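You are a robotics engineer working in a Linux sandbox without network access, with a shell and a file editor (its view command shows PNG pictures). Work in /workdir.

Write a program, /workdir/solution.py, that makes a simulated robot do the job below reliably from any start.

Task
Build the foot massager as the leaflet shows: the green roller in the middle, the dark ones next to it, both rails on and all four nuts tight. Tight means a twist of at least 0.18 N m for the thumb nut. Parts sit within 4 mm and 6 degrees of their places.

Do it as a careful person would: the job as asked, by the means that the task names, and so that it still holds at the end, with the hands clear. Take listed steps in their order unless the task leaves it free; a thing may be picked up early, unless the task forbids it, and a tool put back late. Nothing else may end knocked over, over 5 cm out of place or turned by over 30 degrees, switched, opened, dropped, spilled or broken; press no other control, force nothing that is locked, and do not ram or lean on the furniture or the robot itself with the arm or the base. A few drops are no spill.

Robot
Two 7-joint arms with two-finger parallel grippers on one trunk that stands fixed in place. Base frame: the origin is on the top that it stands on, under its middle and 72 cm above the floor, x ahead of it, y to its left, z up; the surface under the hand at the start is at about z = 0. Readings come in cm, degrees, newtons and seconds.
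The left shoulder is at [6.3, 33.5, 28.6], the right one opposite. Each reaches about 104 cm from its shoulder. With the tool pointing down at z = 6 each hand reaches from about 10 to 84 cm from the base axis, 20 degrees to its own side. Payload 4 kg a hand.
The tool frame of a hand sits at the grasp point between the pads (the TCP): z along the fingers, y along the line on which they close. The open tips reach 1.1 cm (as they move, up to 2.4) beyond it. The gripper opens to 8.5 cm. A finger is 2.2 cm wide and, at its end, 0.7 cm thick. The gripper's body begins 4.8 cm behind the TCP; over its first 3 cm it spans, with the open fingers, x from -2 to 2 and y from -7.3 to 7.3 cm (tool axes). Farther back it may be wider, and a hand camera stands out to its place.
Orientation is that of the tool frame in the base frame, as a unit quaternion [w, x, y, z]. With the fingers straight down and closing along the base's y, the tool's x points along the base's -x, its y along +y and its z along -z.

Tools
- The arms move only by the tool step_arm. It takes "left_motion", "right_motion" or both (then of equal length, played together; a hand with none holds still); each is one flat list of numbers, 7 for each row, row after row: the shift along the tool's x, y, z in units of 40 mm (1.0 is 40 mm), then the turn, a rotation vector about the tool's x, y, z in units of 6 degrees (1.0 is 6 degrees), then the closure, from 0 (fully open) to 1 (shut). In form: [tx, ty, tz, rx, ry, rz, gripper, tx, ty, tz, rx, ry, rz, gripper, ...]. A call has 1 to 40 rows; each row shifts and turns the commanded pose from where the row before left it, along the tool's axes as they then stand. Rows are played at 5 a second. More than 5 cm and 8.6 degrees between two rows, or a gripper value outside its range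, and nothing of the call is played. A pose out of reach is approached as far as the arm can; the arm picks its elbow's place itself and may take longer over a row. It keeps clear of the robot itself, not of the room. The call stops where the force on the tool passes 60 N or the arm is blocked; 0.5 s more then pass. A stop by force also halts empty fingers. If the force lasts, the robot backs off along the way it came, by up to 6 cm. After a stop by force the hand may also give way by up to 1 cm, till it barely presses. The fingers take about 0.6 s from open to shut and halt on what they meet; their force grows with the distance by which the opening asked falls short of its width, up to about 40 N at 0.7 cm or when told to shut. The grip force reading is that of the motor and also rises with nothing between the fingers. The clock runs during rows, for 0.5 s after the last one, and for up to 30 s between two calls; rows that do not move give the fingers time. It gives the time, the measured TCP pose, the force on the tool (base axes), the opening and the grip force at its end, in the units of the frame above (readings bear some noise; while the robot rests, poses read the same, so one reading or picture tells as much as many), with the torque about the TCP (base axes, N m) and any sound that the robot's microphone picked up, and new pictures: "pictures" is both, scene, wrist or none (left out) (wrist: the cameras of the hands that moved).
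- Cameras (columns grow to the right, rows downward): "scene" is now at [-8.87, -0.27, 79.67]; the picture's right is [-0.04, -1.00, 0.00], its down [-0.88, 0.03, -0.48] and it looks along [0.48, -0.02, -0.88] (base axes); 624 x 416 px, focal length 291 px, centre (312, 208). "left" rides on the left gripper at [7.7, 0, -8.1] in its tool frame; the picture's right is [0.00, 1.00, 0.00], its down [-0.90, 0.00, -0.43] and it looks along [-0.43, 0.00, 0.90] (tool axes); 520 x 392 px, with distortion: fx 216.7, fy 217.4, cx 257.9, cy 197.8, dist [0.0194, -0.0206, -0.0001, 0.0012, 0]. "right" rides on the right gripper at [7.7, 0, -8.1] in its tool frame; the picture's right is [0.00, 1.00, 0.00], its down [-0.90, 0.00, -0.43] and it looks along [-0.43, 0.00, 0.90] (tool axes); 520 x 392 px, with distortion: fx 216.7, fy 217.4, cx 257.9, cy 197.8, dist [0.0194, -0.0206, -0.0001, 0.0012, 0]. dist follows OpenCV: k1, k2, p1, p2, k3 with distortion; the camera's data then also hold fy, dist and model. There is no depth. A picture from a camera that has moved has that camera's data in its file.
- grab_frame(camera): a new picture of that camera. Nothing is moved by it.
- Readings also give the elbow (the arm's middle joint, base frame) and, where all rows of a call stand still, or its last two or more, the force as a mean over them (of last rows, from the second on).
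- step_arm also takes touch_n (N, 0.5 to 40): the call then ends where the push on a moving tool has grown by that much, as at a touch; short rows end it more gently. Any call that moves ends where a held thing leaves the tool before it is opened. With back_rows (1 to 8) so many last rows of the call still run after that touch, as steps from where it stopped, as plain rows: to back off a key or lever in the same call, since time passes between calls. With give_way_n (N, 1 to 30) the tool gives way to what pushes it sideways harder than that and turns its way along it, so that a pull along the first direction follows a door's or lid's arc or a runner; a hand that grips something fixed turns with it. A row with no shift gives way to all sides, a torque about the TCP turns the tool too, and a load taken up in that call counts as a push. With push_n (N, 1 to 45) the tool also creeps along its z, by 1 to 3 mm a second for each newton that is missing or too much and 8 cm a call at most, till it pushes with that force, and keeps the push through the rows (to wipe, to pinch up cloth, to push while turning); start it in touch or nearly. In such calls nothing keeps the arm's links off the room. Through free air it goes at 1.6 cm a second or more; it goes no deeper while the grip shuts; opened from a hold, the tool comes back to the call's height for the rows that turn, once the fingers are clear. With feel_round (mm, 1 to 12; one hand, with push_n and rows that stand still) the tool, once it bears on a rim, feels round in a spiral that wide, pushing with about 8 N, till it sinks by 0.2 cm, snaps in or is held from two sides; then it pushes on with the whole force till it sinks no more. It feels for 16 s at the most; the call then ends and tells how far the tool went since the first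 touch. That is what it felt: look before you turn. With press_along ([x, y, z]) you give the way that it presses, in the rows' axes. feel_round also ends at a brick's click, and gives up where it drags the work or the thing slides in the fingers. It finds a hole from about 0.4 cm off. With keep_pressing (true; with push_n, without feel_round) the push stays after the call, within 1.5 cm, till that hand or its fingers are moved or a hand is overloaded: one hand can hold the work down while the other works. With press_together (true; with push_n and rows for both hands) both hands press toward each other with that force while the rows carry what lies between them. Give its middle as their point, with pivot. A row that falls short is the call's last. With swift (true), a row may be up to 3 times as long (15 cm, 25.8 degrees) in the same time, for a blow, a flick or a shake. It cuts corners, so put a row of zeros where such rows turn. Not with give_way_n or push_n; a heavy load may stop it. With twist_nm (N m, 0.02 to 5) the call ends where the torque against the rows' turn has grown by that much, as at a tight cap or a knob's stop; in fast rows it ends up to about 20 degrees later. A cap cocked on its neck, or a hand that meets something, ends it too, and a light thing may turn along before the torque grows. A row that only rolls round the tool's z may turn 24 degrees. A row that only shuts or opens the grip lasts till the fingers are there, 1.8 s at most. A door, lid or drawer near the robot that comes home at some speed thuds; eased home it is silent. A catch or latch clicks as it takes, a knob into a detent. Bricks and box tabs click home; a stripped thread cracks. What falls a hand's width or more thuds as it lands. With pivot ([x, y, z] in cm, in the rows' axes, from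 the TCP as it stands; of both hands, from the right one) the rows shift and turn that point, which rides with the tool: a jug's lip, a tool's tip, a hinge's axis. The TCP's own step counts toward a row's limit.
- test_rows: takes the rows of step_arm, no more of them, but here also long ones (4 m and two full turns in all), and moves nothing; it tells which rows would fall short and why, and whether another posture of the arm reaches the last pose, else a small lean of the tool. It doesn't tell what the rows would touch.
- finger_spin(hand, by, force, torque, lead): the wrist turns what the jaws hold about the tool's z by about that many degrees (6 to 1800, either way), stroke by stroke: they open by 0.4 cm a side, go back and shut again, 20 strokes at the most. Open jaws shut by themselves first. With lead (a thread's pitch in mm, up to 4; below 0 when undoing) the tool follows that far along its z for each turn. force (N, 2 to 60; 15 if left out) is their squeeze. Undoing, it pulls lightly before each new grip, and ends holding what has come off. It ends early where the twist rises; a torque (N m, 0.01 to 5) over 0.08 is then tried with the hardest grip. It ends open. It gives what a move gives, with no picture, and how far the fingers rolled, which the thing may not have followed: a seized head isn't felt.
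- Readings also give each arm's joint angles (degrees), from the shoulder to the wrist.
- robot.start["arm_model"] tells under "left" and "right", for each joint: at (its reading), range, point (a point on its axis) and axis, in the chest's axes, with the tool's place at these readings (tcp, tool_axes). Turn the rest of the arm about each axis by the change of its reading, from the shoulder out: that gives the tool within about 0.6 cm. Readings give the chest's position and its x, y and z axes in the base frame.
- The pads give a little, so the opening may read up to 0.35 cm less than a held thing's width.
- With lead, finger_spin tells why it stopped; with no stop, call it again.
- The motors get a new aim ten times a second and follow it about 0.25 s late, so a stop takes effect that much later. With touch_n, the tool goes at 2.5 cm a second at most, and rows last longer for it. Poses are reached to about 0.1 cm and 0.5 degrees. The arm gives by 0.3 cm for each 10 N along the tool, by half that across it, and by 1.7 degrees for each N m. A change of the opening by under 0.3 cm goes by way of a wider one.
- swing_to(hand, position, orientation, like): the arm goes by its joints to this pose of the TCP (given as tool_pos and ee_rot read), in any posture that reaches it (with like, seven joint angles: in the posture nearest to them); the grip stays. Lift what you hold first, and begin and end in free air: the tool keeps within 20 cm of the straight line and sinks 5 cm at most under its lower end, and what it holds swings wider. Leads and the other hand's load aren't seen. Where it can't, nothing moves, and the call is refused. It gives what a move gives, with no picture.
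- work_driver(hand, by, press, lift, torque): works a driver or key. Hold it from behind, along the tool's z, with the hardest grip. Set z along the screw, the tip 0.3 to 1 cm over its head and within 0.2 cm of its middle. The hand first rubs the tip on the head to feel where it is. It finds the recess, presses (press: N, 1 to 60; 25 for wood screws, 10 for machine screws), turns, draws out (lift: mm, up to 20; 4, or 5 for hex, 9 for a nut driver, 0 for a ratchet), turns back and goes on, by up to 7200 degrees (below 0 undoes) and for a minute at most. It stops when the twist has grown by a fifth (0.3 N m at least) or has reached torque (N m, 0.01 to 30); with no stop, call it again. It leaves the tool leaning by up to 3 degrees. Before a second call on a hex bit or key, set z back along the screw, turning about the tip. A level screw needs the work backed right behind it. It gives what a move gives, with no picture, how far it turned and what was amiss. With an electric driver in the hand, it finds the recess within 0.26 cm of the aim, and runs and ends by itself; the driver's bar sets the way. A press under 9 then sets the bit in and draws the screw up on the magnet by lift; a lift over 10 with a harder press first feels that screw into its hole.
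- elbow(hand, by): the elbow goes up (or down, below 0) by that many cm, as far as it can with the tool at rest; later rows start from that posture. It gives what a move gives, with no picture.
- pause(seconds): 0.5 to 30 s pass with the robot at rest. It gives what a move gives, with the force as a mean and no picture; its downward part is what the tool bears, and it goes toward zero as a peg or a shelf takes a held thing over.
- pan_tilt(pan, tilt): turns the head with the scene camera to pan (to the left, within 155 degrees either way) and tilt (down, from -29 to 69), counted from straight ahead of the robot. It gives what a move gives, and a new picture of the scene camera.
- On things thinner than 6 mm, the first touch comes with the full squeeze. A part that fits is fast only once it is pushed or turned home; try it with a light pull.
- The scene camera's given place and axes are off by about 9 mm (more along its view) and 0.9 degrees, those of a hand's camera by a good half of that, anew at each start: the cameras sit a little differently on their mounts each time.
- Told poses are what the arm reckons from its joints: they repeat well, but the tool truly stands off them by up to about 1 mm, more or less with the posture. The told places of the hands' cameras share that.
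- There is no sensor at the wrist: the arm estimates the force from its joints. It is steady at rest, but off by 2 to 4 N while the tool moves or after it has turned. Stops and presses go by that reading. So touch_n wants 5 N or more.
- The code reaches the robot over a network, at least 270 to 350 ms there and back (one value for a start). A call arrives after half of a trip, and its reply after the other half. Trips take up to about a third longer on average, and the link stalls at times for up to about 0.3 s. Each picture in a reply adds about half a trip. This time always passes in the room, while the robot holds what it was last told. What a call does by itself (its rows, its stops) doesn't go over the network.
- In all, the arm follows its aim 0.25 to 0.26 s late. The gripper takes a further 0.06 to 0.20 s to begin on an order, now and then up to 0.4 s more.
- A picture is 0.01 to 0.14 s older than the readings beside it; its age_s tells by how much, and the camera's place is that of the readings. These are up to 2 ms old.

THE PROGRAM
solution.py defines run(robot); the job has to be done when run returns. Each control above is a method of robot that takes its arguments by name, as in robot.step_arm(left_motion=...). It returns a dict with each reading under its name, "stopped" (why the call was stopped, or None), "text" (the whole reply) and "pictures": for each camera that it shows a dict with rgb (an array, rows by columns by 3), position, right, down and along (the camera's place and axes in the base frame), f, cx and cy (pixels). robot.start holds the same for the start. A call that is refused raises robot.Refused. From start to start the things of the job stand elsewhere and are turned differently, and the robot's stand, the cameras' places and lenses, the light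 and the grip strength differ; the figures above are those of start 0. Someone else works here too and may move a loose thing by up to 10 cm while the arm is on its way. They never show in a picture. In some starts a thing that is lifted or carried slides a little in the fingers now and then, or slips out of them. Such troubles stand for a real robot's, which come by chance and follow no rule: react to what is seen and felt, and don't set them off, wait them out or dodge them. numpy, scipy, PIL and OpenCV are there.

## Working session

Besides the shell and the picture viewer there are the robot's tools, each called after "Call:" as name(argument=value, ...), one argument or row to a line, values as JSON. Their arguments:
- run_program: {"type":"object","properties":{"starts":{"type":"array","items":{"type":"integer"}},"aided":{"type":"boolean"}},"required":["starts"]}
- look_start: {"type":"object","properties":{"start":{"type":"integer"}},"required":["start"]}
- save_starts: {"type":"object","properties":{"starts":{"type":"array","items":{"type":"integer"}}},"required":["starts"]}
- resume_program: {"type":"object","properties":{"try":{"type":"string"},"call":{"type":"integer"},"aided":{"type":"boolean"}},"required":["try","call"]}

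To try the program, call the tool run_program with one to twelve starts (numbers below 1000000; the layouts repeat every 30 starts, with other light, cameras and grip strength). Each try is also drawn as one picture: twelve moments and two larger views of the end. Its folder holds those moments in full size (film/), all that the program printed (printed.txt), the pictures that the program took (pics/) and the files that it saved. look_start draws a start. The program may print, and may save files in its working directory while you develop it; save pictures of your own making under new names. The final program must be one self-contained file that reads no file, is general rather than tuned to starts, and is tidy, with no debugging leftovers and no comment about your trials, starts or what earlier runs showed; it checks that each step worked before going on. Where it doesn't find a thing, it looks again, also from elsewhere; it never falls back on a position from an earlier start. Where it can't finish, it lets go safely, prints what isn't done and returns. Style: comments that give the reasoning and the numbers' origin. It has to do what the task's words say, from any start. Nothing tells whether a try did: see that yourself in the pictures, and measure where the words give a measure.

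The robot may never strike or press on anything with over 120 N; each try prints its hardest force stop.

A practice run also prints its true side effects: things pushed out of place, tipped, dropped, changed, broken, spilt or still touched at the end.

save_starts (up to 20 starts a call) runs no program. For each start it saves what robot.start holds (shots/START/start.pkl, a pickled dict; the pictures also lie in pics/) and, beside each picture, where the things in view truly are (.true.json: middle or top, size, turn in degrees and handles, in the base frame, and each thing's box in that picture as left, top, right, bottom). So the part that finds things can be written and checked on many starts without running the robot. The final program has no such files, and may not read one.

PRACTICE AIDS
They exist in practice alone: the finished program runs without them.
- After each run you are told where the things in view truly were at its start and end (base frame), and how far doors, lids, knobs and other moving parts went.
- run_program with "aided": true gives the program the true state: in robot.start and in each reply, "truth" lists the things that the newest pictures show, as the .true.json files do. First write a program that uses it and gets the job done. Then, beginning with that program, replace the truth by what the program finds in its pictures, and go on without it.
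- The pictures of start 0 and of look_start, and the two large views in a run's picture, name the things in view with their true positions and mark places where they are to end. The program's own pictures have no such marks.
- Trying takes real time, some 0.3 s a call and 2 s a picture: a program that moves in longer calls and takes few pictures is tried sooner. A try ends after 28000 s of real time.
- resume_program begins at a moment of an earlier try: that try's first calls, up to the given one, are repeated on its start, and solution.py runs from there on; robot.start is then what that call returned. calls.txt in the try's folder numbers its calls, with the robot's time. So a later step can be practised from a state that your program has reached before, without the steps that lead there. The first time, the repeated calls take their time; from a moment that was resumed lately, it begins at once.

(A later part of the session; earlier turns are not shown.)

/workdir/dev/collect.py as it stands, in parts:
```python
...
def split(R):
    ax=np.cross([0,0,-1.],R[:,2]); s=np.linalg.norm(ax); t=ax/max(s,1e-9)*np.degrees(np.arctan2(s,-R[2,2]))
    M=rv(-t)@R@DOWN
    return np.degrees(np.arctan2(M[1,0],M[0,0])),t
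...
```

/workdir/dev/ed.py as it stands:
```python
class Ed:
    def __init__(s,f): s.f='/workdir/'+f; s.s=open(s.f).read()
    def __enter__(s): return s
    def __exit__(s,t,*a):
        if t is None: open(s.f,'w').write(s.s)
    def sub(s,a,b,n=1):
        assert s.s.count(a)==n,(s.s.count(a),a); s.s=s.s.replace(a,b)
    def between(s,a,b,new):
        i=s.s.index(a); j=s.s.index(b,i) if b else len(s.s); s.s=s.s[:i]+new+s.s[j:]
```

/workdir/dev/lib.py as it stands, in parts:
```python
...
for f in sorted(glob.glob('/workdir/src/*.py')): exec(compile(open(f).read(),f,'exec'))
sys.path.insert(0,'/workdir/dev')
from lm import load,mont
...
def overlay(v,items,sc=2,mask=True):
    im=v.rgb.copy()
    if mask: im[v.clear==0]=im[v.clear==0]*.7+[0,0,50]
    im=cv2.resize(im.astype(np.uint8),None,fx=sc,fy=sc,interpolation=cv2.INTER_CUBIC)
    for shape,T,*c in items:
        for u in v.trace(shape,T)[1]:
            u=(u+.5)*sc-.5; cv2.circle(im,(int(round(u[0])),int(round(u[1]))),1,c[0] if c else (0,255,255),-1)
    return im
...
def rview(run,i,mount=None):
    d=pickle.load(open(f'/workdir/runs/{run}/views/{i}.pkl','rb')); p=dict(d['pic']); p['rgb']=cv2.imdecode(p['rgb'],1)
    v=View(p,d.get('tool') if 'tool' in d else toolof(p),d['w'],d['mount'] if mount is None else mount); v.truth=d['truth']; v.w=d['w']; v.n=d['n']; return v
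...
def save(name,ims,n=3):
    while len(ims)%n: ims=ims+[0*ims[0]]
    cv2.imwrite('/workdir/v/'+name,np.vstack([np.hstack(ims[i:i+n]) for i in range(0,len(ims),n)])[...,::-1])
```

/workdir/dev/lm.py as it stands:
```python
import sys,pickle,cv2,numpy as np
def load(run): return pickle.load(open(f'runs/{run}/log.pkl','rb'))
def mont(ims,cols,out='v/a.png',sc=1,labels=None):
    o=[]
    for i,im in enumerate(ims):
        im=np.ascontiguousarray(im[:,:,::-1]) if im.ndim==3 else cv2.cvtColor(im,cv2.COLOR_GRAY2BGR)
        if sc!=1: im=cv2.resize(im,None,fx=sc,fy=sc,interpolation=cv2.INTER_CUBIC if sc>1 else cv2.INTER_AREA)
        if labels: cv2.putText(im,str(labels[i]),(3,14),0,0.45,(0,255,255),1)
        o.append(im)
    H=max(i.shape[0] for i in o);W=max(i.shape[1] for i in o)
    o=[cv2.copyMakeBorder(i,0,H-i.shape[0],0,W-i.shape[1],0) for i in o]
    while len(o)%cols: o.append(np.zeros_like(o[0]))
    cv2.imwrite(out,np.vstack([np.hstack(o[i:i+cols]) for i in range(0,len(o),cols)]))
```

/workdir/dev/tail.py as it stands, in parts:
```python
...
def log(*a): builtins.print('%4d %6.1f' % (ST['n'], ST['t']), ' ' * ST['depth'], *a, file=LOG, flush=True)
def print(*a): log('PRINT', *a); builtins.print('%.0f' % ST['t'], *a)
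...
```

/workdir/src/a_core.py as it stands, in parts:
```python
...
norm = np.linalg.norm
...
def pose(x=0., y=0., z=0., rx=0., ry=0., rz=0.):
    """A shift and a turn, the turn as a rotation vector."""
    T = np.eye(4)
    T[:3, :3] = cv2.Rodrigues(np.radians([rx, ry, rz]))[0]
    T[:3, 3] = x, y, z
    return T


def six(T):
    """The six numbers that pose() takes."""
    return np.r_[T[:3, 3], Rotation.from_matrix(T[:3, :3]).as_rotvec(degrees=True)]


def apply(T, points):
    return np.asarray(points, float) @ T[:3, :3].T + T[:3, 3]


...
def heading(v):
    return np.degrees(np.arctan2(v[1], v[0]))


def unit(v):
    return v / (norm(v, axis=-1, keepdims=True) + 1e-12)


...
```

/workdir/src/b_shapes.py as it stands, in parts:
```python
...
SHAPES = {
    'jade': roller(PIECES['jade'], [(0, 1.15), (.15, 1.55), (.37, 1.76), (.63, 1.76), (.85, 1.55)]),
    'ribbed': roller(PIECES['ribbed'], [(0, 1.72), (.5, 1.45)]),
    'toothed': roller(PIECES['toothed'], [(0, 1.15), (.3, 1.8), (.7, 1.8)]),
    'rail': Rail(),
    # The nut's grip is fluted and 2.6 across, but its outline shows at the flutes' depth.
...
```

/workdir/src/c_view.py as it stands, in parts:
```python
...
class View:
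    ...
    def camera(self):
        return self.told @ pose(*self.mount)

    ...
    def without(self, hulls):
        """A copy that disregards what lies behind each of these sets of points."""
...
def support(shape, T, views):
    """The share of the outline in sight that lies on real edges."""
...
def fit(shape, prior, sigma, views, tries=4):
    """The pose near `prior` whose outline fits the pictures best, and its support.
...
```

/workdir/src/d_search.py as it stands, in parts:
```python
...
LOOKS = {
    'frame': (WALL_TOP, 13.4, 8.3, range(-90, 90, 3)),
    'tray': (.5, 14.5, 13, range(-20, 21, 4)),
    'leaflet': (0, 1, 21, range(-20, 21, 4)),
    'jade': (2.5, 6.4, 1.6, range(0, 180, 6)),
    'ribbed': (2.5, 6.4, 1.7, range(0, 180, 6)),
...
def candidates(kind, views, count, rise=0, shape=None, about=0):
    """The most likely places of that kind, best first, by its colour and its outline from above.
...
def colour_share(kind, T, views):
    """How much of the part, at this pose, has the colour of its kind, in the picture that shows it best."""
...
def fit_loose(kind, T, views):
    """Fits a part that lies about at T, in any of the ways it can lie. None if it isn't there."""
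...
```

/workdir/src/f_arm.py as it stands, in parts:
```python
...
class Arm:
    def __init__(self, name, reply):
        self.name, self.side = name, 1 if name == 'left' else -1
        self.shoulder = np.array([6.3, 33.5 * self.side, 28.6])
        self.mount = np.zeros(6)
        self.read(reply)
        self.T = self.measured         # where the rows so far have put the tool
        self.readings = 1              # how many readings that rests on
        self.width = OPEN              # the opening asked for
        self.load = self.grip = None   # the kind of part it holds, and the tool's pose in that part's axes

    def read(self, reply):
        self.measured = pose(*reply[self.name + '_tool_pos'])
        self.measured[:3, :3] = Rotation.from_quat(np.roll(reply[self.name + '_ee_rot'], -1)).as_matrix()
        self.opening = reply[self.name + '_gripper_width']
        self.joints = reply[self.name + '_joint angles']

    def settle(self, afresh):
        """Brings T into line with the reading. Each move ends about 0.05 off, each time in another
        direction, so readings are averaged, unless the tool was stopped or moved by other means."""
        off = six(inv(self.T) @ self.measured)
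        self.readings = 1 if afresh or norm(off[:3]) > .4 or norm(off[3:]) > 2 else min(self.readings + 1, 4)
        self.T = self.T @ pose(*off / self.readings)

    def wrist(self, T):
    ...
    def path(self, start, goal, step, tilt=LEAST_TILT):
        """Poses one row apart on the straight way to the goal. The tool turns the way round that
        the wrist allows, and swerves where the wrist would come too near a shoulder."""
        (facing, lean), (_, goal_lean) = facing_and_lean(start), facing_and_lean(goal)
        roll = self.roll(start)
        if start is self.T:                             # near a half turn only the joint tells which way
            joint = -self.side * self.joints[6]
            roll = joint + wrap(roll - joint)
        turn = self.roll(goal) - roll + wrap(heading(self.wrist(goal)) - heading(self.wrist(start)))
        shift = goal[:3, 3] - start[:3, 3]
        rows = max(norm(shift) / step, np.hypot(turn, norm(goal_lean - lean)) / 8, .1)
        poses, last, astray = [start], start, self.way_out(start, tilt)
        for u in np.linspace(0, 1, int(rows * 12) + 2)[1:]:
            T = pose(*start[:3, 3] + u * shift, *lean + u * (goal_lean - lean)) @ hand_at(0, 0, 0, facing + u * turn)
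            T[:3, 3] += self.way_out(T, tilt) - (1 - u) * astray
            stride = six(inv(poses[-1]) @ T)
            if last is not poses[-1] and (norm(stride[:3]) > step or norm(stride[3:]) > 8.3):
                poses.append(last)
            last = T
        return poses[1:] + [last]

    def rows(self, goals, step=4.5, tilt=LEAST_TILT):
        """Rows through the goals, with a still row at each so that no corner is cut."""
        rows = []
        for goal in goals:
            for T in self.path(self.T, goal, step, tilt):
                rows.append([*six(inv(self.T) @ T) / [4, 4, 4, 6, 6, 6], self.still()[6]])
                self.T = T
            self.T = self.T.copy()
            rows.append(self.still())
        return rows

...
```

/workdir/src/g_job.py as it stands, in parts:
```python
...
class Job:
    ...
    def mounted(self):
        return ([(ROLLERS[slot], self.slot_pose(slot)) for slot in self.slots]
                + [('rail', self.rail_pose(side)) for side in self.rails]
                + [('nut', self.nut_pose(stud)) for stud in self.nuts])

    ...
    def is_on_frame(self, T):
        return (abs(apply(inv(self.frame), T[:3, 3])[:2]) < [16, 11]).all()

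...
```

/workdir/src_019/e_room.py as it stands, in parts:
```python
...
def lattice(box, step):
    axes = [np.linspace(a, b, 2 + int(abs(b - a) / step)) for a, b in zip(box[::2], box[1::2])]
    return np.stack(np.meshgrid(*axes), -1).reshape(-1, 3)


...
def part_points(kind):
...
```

View /workdir/v/a.png

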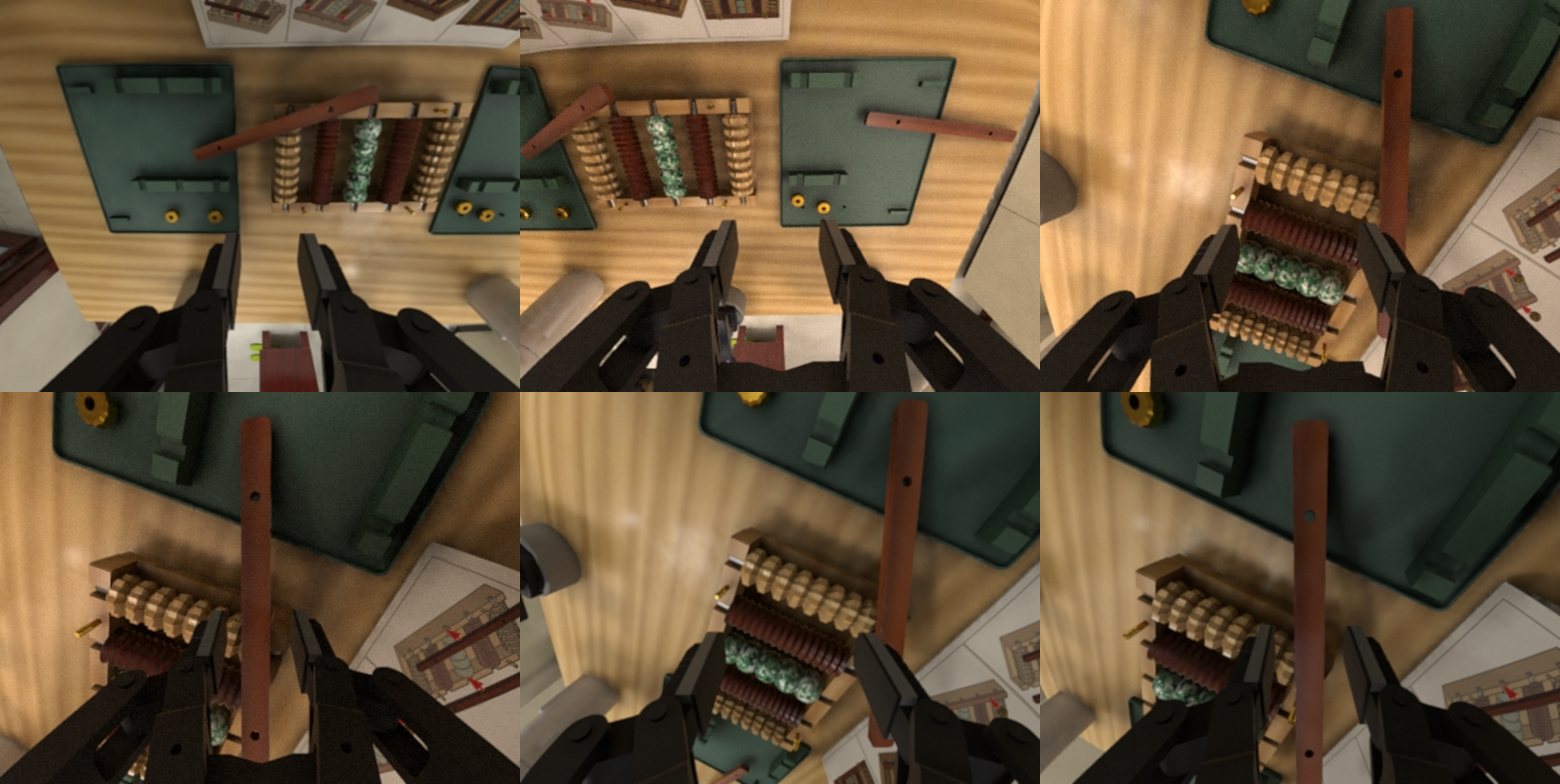

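```bash
cd /workdir && cat > /tmp/e.py <<'E'
import sys; sys.path.insert(0,'/workdir/dev')
from ed import Ed
with Ed('src/f_arm.py') as e:
    e.sub("""        self.T = self.measured         # where the rows so far have put the tool
""","""        self.T = self.measured         # where the rows so far have put the tool
        self.settled = self.T          # where it was when the joints were last read
""")
    e.sub("        self.T = self.T @ pose(*off / self.readings)\n","        self.T = self.settled = self.T @ pose(*off / self.readings)\n")
    e.sub("        if start is self.T:                             #","        if start is self.settled:                       #")
    e.sub("            self.T = self.T.copy()\n","")
E
python /tmp/e.py
cat > /tmp/a.py <<'E'
exec(open('/workdir/dev/lib.py').read())
run='021_start74'
vs=[rview(run,i) for i in (58,59)]
print([six(v.tool) for v in vs])
T=pose(41.69,17.45,1.92,rz=108.7)@pose(ry=9)
t0=time.process_time(); F=fit_loose('rail',T,vs); print(time.process_time()-t0)
print(six(F),F[2,0],support(SHAPES['rail'],F,vs),[support(SHAPES['rail'],F,[v]) for v in vs])
G,s=fit(SHAPES['rail'],pose(41.8,18.5,5.3,rz=111)@pose(ry=19),[1,.6,.6,8,4,2],vs); print(six(G),s,[support(SHAPES['rail'],G,[v]) for v in vs])
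ims=[overlay(v,[(SHAPES['rail'],F),(SHAPES['rail'],G,(255,255,0))],2) for v in vs]
save('a.png',ims,2)
E
python /tmp/a.py; grep -h -B1 "fit_loose \[rail" runs/02[01]*/log.txt | grep best_fit | awk '{print $NF}' | tr -d ']' | sort | uniq -c | tr '\n' ' '
```

```text
[array([  35.86,   15.5 ,   15.48, -100.13, -140.01,    7.94]), array([  42.21,   20.07,   10.56, -100.13, -140.01,    8.11])]
5.361306260999999
[ 41.1   18.     2.59   4.57  22.63 106.12] -0.14318667270441196 0.5367653816643136 [np.float64(0.4479213828899459), np.float64(0.6045960457559446)]
[ 41.71  18.5    5.31 -16.98  14.97 109.73] 0.8249768267783665 [np.float64(0.8197595907286327), np.float64(0.7977282834011095)]
      1 0.40       1 0.41       1 0.43       1 0.47       1 0.49       1 0.50       1 0.51       1 0.52       1 0.56       1 0.78       1 0.79       1 0.82       2 0.83       1 0.85       2 0.86       8 0.87       5 0.88       2 0.89      10 0.91       7 0.92       6 0.93       1 0.94       1 0.95       1 0.96 
```

View /workdir/v/a.png

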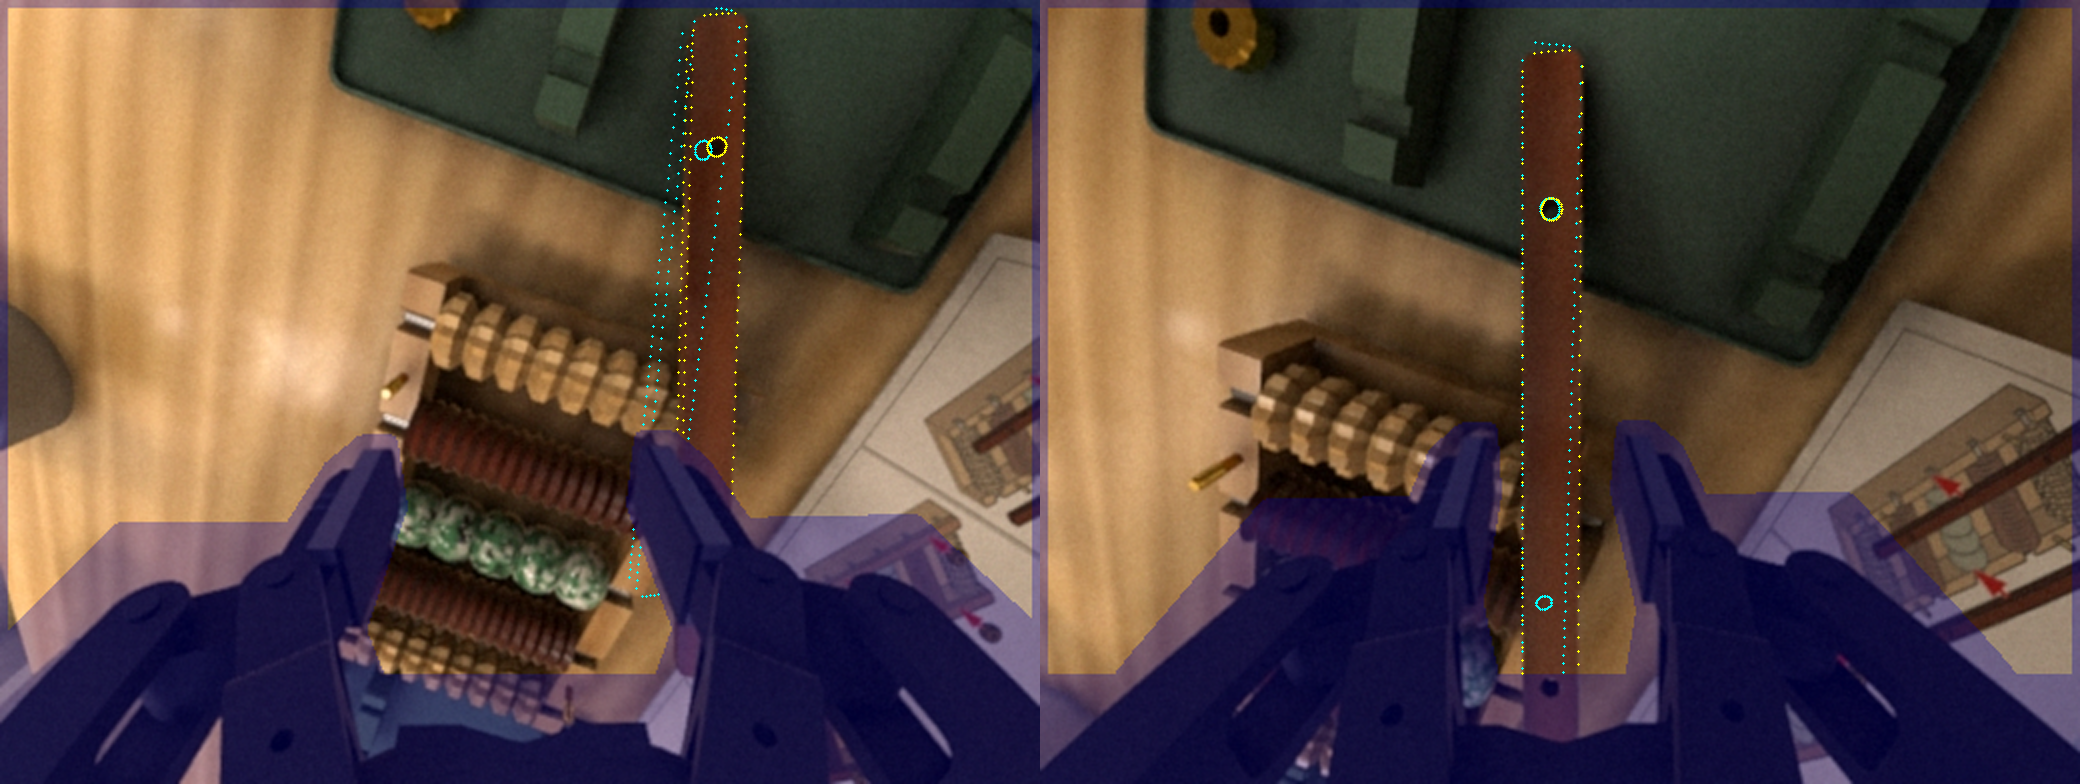

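```bash
cd /workdir && cat > /tmp/a.py <<'E'
exec(open('/workdir/dev/lib.py').read())
import os,re
cv2.setNumThreads(1)
def leanings(T, half, eye, heights):
    ends = apply(T, [[-half, 0, 0], [half, 0, 0]])
    for pair in itertools.product(heights, repeat=2):
        a, b = (eye + (end - eye) * (z - eye[2]) / (end[2] - eye[2]) for end, z in zip(ends, pair))
        yield pose(*(a + b) / 2, rz=heading(b - a)) @ pose(ry=-np.degrees(np.arcsin(unit(b - a)[2])))
for run in sorted(glob.glob('/workdir/runs/021_start*')+['/workdir/runs/019_start49','/workdir/runs/020_start87','/workdir/runs/020_start79'])[int(sys.argv[1])::2]:
    run=os.path.basename(run)
    if not os.path.exists(f'/workdir/runs/{run}/state') or run[-2:]=='70': continue
    states=sorted(int(f[:-4]) for f in os.listdir(f'/workdir/runs/{run}/state'))
    kind=None; cnt=0
    for l in open(f'/workdir/runs/{run}/log.txt'):
        m=re.search(r'> survey \[ (\w+)\]',l)
        if m: kind=m.group(1); k=0
        m=re.search(r'search_parts \[ \[v(\d+) v(\d+)\] \]',l)
        if not m or kind in (None,'nut'): continue
        k+=1
        if k>2 or cnt>7: continue
        cnt+=1
        st=max(s for s in states if s<=int(l.split()[0]))
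        own,arms=pickle.load(open(f'/workdir/runs/{run}/state/{st}.pkl','rb'))
        j=Job.__new__(Job); j.__dict__.update(own)
        vs0=[rview(run,int(i)) for i in m.groups()[:2]]
        tr=[t for t in vs0[0].truth if kind in t['name'] and 'tray' not in t['name']]
        for rise in (0,4) if k==2 else (0,):
            hidden = [] if rise else [apply(T, part_points(kk)) for kk, T in j.mounted()]
            hidden.append(apply(j.leaflet @ pose(ry=27), lattice((0, 0, -21, 21, 0, 30), 2)))
            vs=[v.without(hidden) for v in vs0]
            sigma = np.array({'rail': [1, .4, .6, 12, 4, 1.5]}.get(kind, [.5, .4, .5, 0, 5, 3]))
            for score,T in candidates(kind,vs,4,rise):
                if score<.45 or (rise and not j.is_on_frame(T)): continue
                F,s=fit(SHAPES[kind],T,sigma*([1,1,2,1,2,1] if rise else 1),vs,2)
                eye=min((v.camera[:3,3] for v in vs),key=lambda e:norm(e-T[:3,3]))
                G,g=max((fit(SHAPES[kind],L,sigma,vs,1) for L in leanings(T,LOOKS[kind][1],eye,(1.5,5,8.5))),key=lambda f:f[1])
                d=lambda X:min(norm(t['centre']-X[:3,3]) for t in tr) if tr else -1
                print(run[4:],m.group(1),kind,rise,'sc%.2f'%score,'| d%4.1f s%.2f c%.2f'%(d(F),s,colour_share(kind,F,vs)),'| d%4.1f s%.2f c%.2f'%(d(G),g,colour_share(kind,G,vs)),G[:3,3].round(1),'p%.0f'%np.degrees(np.arcsin(G[2,0])),flush=True)
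E
(python /tmp/a.py 0 > /tmp/o0 2>&1 & python /tmp/a.py 1 > /tmp/o1 2>&1; wait); cat /tmp/o0 /tmp/o1 | wc -l;  cat /tmp/o0 /tmp/o1 | grep -v "d 0.[0-4] s.* d 0.[0-4]" | cut -c6-; echo; cat /tmp/o0 /tmp/o1 | grep "d 0.[0-4] s.* d 0.[0-4]" | awk '{print $3,$9}' | sort | tr '\n' ' '
```

```text
121
87 49 rail 0 sc1.49 | d 1.3 s0.76 c0.90 | d 0.3 s0.78 c0.91 [41.7 61.4  0.7] p2
87 49 rail 0 sc0.68 | d11.9 s0.55 c0.44 | d11.2 s0.67 c0.42 [42.7 72.3  3.6] p9
87 49 rail 0 sc0.52 | d66.0 s0.45 c0.00 | d60.6 s0.57 c0.00 [ 33.3 -52.5   6.3] p7
73 21 ribbed 0 sc0.82 | d 3.4 s0.72 c0.86 | d 0.1 s0.80 c0.90 [30.4  0.2  5.2] p-0
73 21 ribbed 0 sc0.70 | d60.6 s0.50 c0.46 | d60.3 s0.56 c0.47 [49.8 67.8  2.6] p17
73 21 ribbed 0 sc0.50 | d63.4 s0.54 c0.70 | d59.8 s0.61 c0.83 [45.3 68.5  6.9] p-19
73 25 ribbed 0 sc0.70 | d60.8 s0.51 c0.48 | d60.2 s0.57 c0.43 [50.3 67.6  2.8] p-18
73 25 ribbed 0 sc0.69 | d 3.6 s0.67 c0.90 | d 0.0 s0.80 c0.89 [30.5  0.5  5.2] p-0
73 25 ribbed 0 sc0.50 | d63.5 s0.56 c0.69 | d61.4 s0.63 c0.85 [44.9 70.3  5.2] p-22
73 29 ribbed 0 sc0.69 | d 3.4 s0.70 c0.86 | d 0.0 s0.79 c0.88 [30.5  0.5  5.2] p-0
73 29 ribbed 0 sc0.68 | d60.8 s0.52 c0.42 | d60.5 s0.57 c0.43 [49.8 68.   2.6] p16
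73 29 ribbed 0 sc0.52 | d65.0 s0.62 c0.82 | d66.0 s0.65 c0.82 [44.  75.2  2. ] p-6
73 31 ribbed 0 sc0.86 | d 2.9 s0.57 c0.90 | d 0.1 s0.78 c0.91 [30.5  0.5  5.1] p0
73 40 toothed 0 sc0.57 | d 6.4 s0.55 c0.75 | d 6.5 s0.59 c0.70 [39.7 17.6  5.1] p-40
73 40 toothed 0 sc0.49 | d12.3 s0.38 c0.51 | d 9.8 s0.45 c0.49 [28.1 19.9  9.1] p2
80 49 rail 0 sc0.66 | d63.1 s0.65 c0.41 | d61.8 s0.70 c0.42 [43.3 61.3  3.5] p9
80 49 rail 0 sc0.50 | d67.6 s0.47 c0.00 | d60.5 s0.55 c0.00 [ 36.7 -60.5   8.2] p-0
80 49 rail 0 sc0.49 | d64.2 s0.66 c0.42 | d61.1 s0.69 c0.41 [43.1 60.5  4.3] p-8
80 51 rail 4 sc1.38 | d 0.3 s0.74 c0.87 | d 0.8 s0.79 c0.87 [35.8  0.2  4.5] p8
80 51 rail 4 sc0.55 | d 1.5 s0.55 c0.47 | d 1.5 s0.56 c0.49 [37.2 -0.   6. ] p2
80 51 rail 4 sc0.52 | d 1.8 s0.63 c0.89 | d 1.9 s0.60 c0.89 [24.8  0.2  7.7] p-16
69 23 ribbed 0 sc1.12 | d 1.7 s0.66 c0.90 | d 0.0 s0.74 c0.89 [28.5 -5.6  4. ] p0
69 23 ribbed 0 sc0.65 | d60.4 s0.52 c0.41 | d58.6 s0.54 c0.34 [50.6 59.8  4.3] p-29
69 23 ribbed 0 sc0.48 | d63.9 s0.58 c0.80 | d64.8 s0.59 c0.81 [43.7 68.5  2. ] p-8
69 42 rail 0 sc0.97 | d 0.9 s0.88 c0.86 | d 3.3 s0.81 c0.85 [31.6 40.3  5.3] p-18
69 42 rail 0 sc0.70 | d23.6 s0.65 c0.41 | d22.8 s0.71 c0.42 [42.4 61.2  3.7] p9
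69 42 rail 0 sc0.54 | d 1.4 s0.57 c0.76 | d 0.9 s0.57 c0.76 [31.1 42.3  2.7] p4
69 42 rail 0 sc0.52 | d24.5 s0.60 c0.40 | d23.1 s0.70 c0.38 [41.1 62.3  2.5] p-16
69 44 rail 0 sc1.59 | d 0.3 s0.92 c0.91 | d 0.5 s0.82 c0.91 [31.1 41.9  2.3] p-0
69 44 rail 0 sc0.66 | d 1.1 s0.57 c0.56 | d 4.7 s0.63 c0.91 [30.1 38.8  6. ] p-22
69 44 rail 0 sc0.61 | d 6.1 s0.52 c0.64 | d 0.4 s0.64 c0.87 [35.2 -7.   6.6] p-6
69 44 rail 0 sc0.51 | d 2.8 s0.63 c0.91 | d 0.4 s0.82 c0.91 [31.1 41.8  2.4] p0
69 44 rail 4 sc0.61 | d11.1 s0.52 c0.79 | d11.4 s0.57 c0.82 [24.1 -6.5  9. ] p-1
69 66 rail 0 sc0.69 | d69.1 s0.64 c0.41 | d68.2 s0.71 c0.42 [42.4 61.3  3.6] p10
69 66 rail 0 sc0.53 | d70.9 s0.53 c0.46 | d68.6 s0.65 c0.39 [41.5 62.3  2.6] p-15
69 66 rail 0 sc0.52 | d60.9 s0.48 c0.00 | d53.0 s0.57 c0.00 [ 36.3 -60.1   8. ] p0
69 68 rail 0 sc0.48 | d 3.1 s0.62 c0.80 | d 4.6 s0.65 c0.71 [16.1 -0.2  4. ] p1
69 68 rail 4 sc1.19 | d 0.5 s0.67 c0.91 | d 4.0 s0.66 c0.91 [34.1 -6.5  2.2] p-6
69 68 rail 4 sc0.91 | d 7.7 s0.66 c0.59 | d 5.6 s0.75 c0.73 [16.5  0.7  4.8] p-18
69 68 rail 4 sc0.62 | d10.2 s0.51 c0.84 | d10.3 s0.58 c0.84 [22.6 -4.1  1. ] p0
69 68 rail 4 sc0.54 | d13.2 s0.52 c0.69 | d 8.6 s0.61 c0.81 [20.5  4.1  1.1] p-2
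69 73 rail 0 sc0.69 | d69.1 s0.63 c0.41 | d68.1 s0.71 c0.42 [42.5 61.2  3.6] p8
69 73 rail 0 sc0.52 | d60.9 s0.49 c0.00 | d53.0 s0.55 c0.00 [ 36.3 -60.    8.1] p-0
69 73 rail 0 sc0.51 | d70.0 s0.64 c0.42 | d67.4 s0.69 c0.41 [42.4 60.3  4.4] p-6
69 75 rail 0 sc0.48 | d 5.2 s0.64 c0.84 | d 0.5 s0.66 c0.87 [35.3 -7.3  5.6] p-6
69 75 rail 0 sc0.47 | d 2.2 s0.55 c0.56 | d 6.5 s0.62 c0.76 [17.4 -1.2  5.3] p20
69 75 rail 4 sc1.21 | d 0.5 s0.66 c0.91 | d 0.7 s0.65 c0.91 [35.  -7.5  5.5] p-5
69 75 rail 4 sc1.15 | d 7.3 s0.64 c0.68 | d 1.6 s0.74 c0.83 [14.  -0.9  1.5] p-0
69 75 rail 4 sc0.62 | d10.6 s0.55 c0.81 | d10.6 s0.60 c0.77 [24.9 -6.1  4.3] p-1
69 75 rail 4 sc0.55 | d12.2 s0.54 c0.70 | d 8.6 s0.60 c0.82 [20.6  4.   0.8] p-0
69 79 rail 0 sc0.69 | d69.1 s0.65 c0.43 | d68.2 s0.75 c0.42 [42.4 61.2  3.6] p9
69 79 rail 0 sc0.51 | d60.6 s0.46 c0.00 | d54.8 s0.58 c0.00 [ 36.5 -61.8   7.1] p-9
69 79 rail 0 sc0.51 | d70.4 s0.53 c0.45 | d67.5 s0.75 c0.41 [42.3 60.5  4.3] p-7
72 13 jade 0 sc0.57 | d35.3 s0.53 c0.44 | d36.3 s0.55 c0.28 [44.3 23.7  8.5] p-1
72 13 jade 0 sc0.46 | d 3.3 s0.60 c0.80 | d 0.1 s0.75 c0.81 [ 32.  -10.4   5.2] p-0
72 17 jade 0 sc0.59 | d34.8 s0.55 c0.45 | d34.5 s0.64 c0.28 [44.3 21.8  8.4] p1
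72 17 jade 0 sc0.46 | d 3.5 s0.61 c0.78 | d 0.2 s0.76 c0.81 [ 32.  -10.4   5.1] p-0
72 19 jade 0 sc0.87 | d 3.3 s0.62 c0.85 | d 0.1 s0.76 c0.85 [ 32.  -10.4   5.1] p-0
72 57 rail 0 sc0.64 | d61.1 s0.58 c0.43 | d58.5 s0.70 c0.41 [41.9 53.4  5. ] p15
72 57 rail 0 sc0.51 | d67.6 s0.54 c0.00 | d60.9 s0.58 c0.00 [ 36.3 -67.3   8. ] p-0
72 57 rail 0 sc0.50 | d62.6 s0.61 c0.46 | d61.4 s0.64 c0.46 [42.9 56.1  2.4] p-18
72 57 rail 0 sc0.48 | d60.0 s0.51 c0.00 | d55.3 s0.52 c0.00 [30.3 49.5  6.4] p8
72 59 rail 4 sc1.20 | d 0.1 s0.82 c0.90 | d 0.9 s0.75 c0.86 [26.9 -6.9  6.9] p3
72 59 rail 4 sc0.60 | d 1.4 s0.49 c0.39 | d 1.5 s0.50 c0.38 [40.2 -5.   5.3] p0
72 59 rail 4 sc0.49 | d 5.7 s0.44 c0.51 | d 5.5 s0.46 c0.51 [26.  -1.8  6.9] p6
74 25 ribbed 0 sc0.70 | d56.0 s0.44 c0.46 | d53.8 s0.47 c0.37 [52.5 64.6  4.2] p-29
74 25 ribbed 0 sc0.45 | d60.1 s0.48 c0.82 | d61.4 s0.48 c0.82 [45.9 73.6  2. ] p-5
74 27 ribbed 0 sc0.54 | d 4.7 s0.46 c0.50 | d 4.0 s0.49 c0.64 [35.2 13.7  2.9] p-15
74 27 ribbed 0 sc0.51 | d33.4 s0.56 c0.41 | d30.3 s0.57 c0.41 [43.5 42.6  6.5] p-19
74 27 ribbed 4 sc0.87 | d 0.8 s0.56 c0.88 | d 0.1 s0.68 c0.91 [36.7  9.9  4. ] p-0
74 27 ribbed 4 sc0.66 | d 1.9 s0.56 c0.79 | d 2.0 s0.57 c0.79 [35.9 13.6  5.3] p-23
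74 40 toothed 0 sc0.57 | d 8.2 s0.42 c0.62 | d 8.1 s0.46 c0.10 [38.5 18.4  7.5] p19
74 40 toothed 0 sc0.55 | d13.0 s0.47 c0.68 | d13.0 s0.54 c0.71 [44.4 -4.8  3. ] p-9
74 54 rail 0 sc0.82 | d12.3 s0.45 c0.48 | d10.9 s0.46 c0.52 [38.2 28.6  3. ] p11
74 54 rail 0 sc0.71 | d48.3 s0.65 c0.42 | d47.4 s0.63 c0.41 [44.  65.9  3.6] p6
74 54 rail 0 sc0.58 | d 1.6 s0.51 c0.43 | d 2.3 s0.51 c0.44 [ 42.3 -39.6   3.2] p7
74 56 rail 0 sc0.84 | d 3.5 s0.55 c0.87 | d 0.1 s0.86 c0.88 [41.8 18.4  5.3] p-19
74 56 rail 0 sc0.53 | d 1.4 s0.46 c0.43 | d 4.2 s0.47 c0.47 [ 42.2 -38.1   4.9] p12
74 56 rail 0 sc0.52 | d11.9 s0.41 c0.80 | d12.5 s0.43 c0.80 [36.9 29.6  2.6] p-11
74 56 rail 4 sc1.34 | d 1.7 s0.56 c0.88 | d 0.1 s0.83 c0.91 [41.8 18.4  5.3] p-19
74 56 rail 4 sc0.57 | d10.6 s0.42 c0.59 | d12.3 s0.41 c0.65 [33.9  9.2  4.1] p12
74 56 rail 4 sc0.53 | d14.4 s0.58 c0.33 | d17.5 s0.65 c0.30 [44.2  1.3  3. ] p4
74 60 rail 0 sc0.98 | d 3.3 s0.61 c0.89 | d 0.0 s0.90 c0.89 [42.7 18.9  5. ] p-16
74 60 rail 0 sc0.70 | d49.0 s0.61 c0.41 | d47.3 s0.67 c0.38 [43.1 66.2  3.3] p7
74 60 rail 0 sc0.59 | d 1.3 s0.53 c0.47 | d 6.0 s0.51 c0.44 [ 43.  -38.1   6.7] p12
74 64 rail 0 sc1.01 | d 3.2 s0.63 c0.89 | d 0.0 s0.88 c0.89 [42.7 18.9  5. ] p-16
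74 64 rail 0 sc0.70 | d48.5 s0.61 c0.43 | d47.0 s0.68 c0.41 [43.9 65.9  3.7] p6
74 64 rail 0 sc0.59 | d 1.5 s0.49 c0.44 | d 6.1 s0.52 c0.45 [ 42.9 -38.    6.8] p12
74 66 rail 0 sc1.17 | d 2.9 s0.60 c0.89 | d 0.2 s0.71 c0.90 [42.7 18.9  4.8] p-15
74 66 rail 0 sc0.51 | d 1.6 s0.45 c0.40 | d 2.0 s0.47 c0.47 [ 42.  -39.4   2.9] p7
74 66 rail 0 sc0.50 | d 1.3 s0.37 c0.44 | d 1.6 s0.36 c0.40 [ 39.1 -40.4   1.3] p-1
74 66 rail 4 sc1.37 | d 0.5 s0.52 c0.91 | d 0.2 s0.70 c0.91 [42.7 18.9  4.8] p-15
74 66 rail 4 sc0.61 | d13.0 s0.44 c0.67 | d10.8 s0.46 c0.62 [38.   9.3  3.9] p-11
74 66 rail 4 sc0.54 | d22.6 s0.37 c0.53 | d24.7 s0.41 c0.53 [33.2 -3.3 10.1] p3
78 13 jade 0 sc1.04 | d 0.6 s0.71 c0.78 | d 0.7 s0.71 c0.78 [ 38.5 -16.3   2.4] p-4
78 13 jade 0 sc0.60 | d45.9 s0.50 c0.39 | d45.6 s0.53 c0.40 [48.5 28.   5.4] p32
78 30 toothed 0 sc0.69 | d 2.3 s0.68 c0.83 | d 0.1 s0.80 c0.88 [32.3 11.2  4.1] p0
78 30 toothed 0 sc0.51 | d12.5 s0.47 c0.67 | d11.4 s0.52 c0.58 [ 41.4 -12.1   8.6] p6
78 30 toothed 0 sc0.51 | d 3.2 s0.60 c0.90 | d 3.5 s0.58 c0.85 [29.4 12.9  3.1] p12
78 45 rail 0 sc1.22 | d 0.9 s0.84 c0.79 | d 0.5 s0.93 c0.79 [35.9 32.4  4.2] p-1
78 45 rail 0 sc0.70 | d32.1 s0.59 c0.43 | d31.2 s0.67 c0.42 [44.6 62.2  3.7] p9
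78 45 rail 0 sc0.52 | d33.5 s0.57 c0.42 | d30.5 s0.66 c0.41 [44.5 61.5  4.4] p-8

jade s0.76 rail s0.65 rail s0.77 rail s0.79 rail s0.84 rail s0.87 rail s0.87 rail s0.88 rail s0.89 rail s0.90 rail s0.94 rail s0.95 ribbed s0.72 ribbed s0.77 toothed s0.65 toothed s0.80 toothed s0.84 toothed s0.85 toothed s0.85 
```

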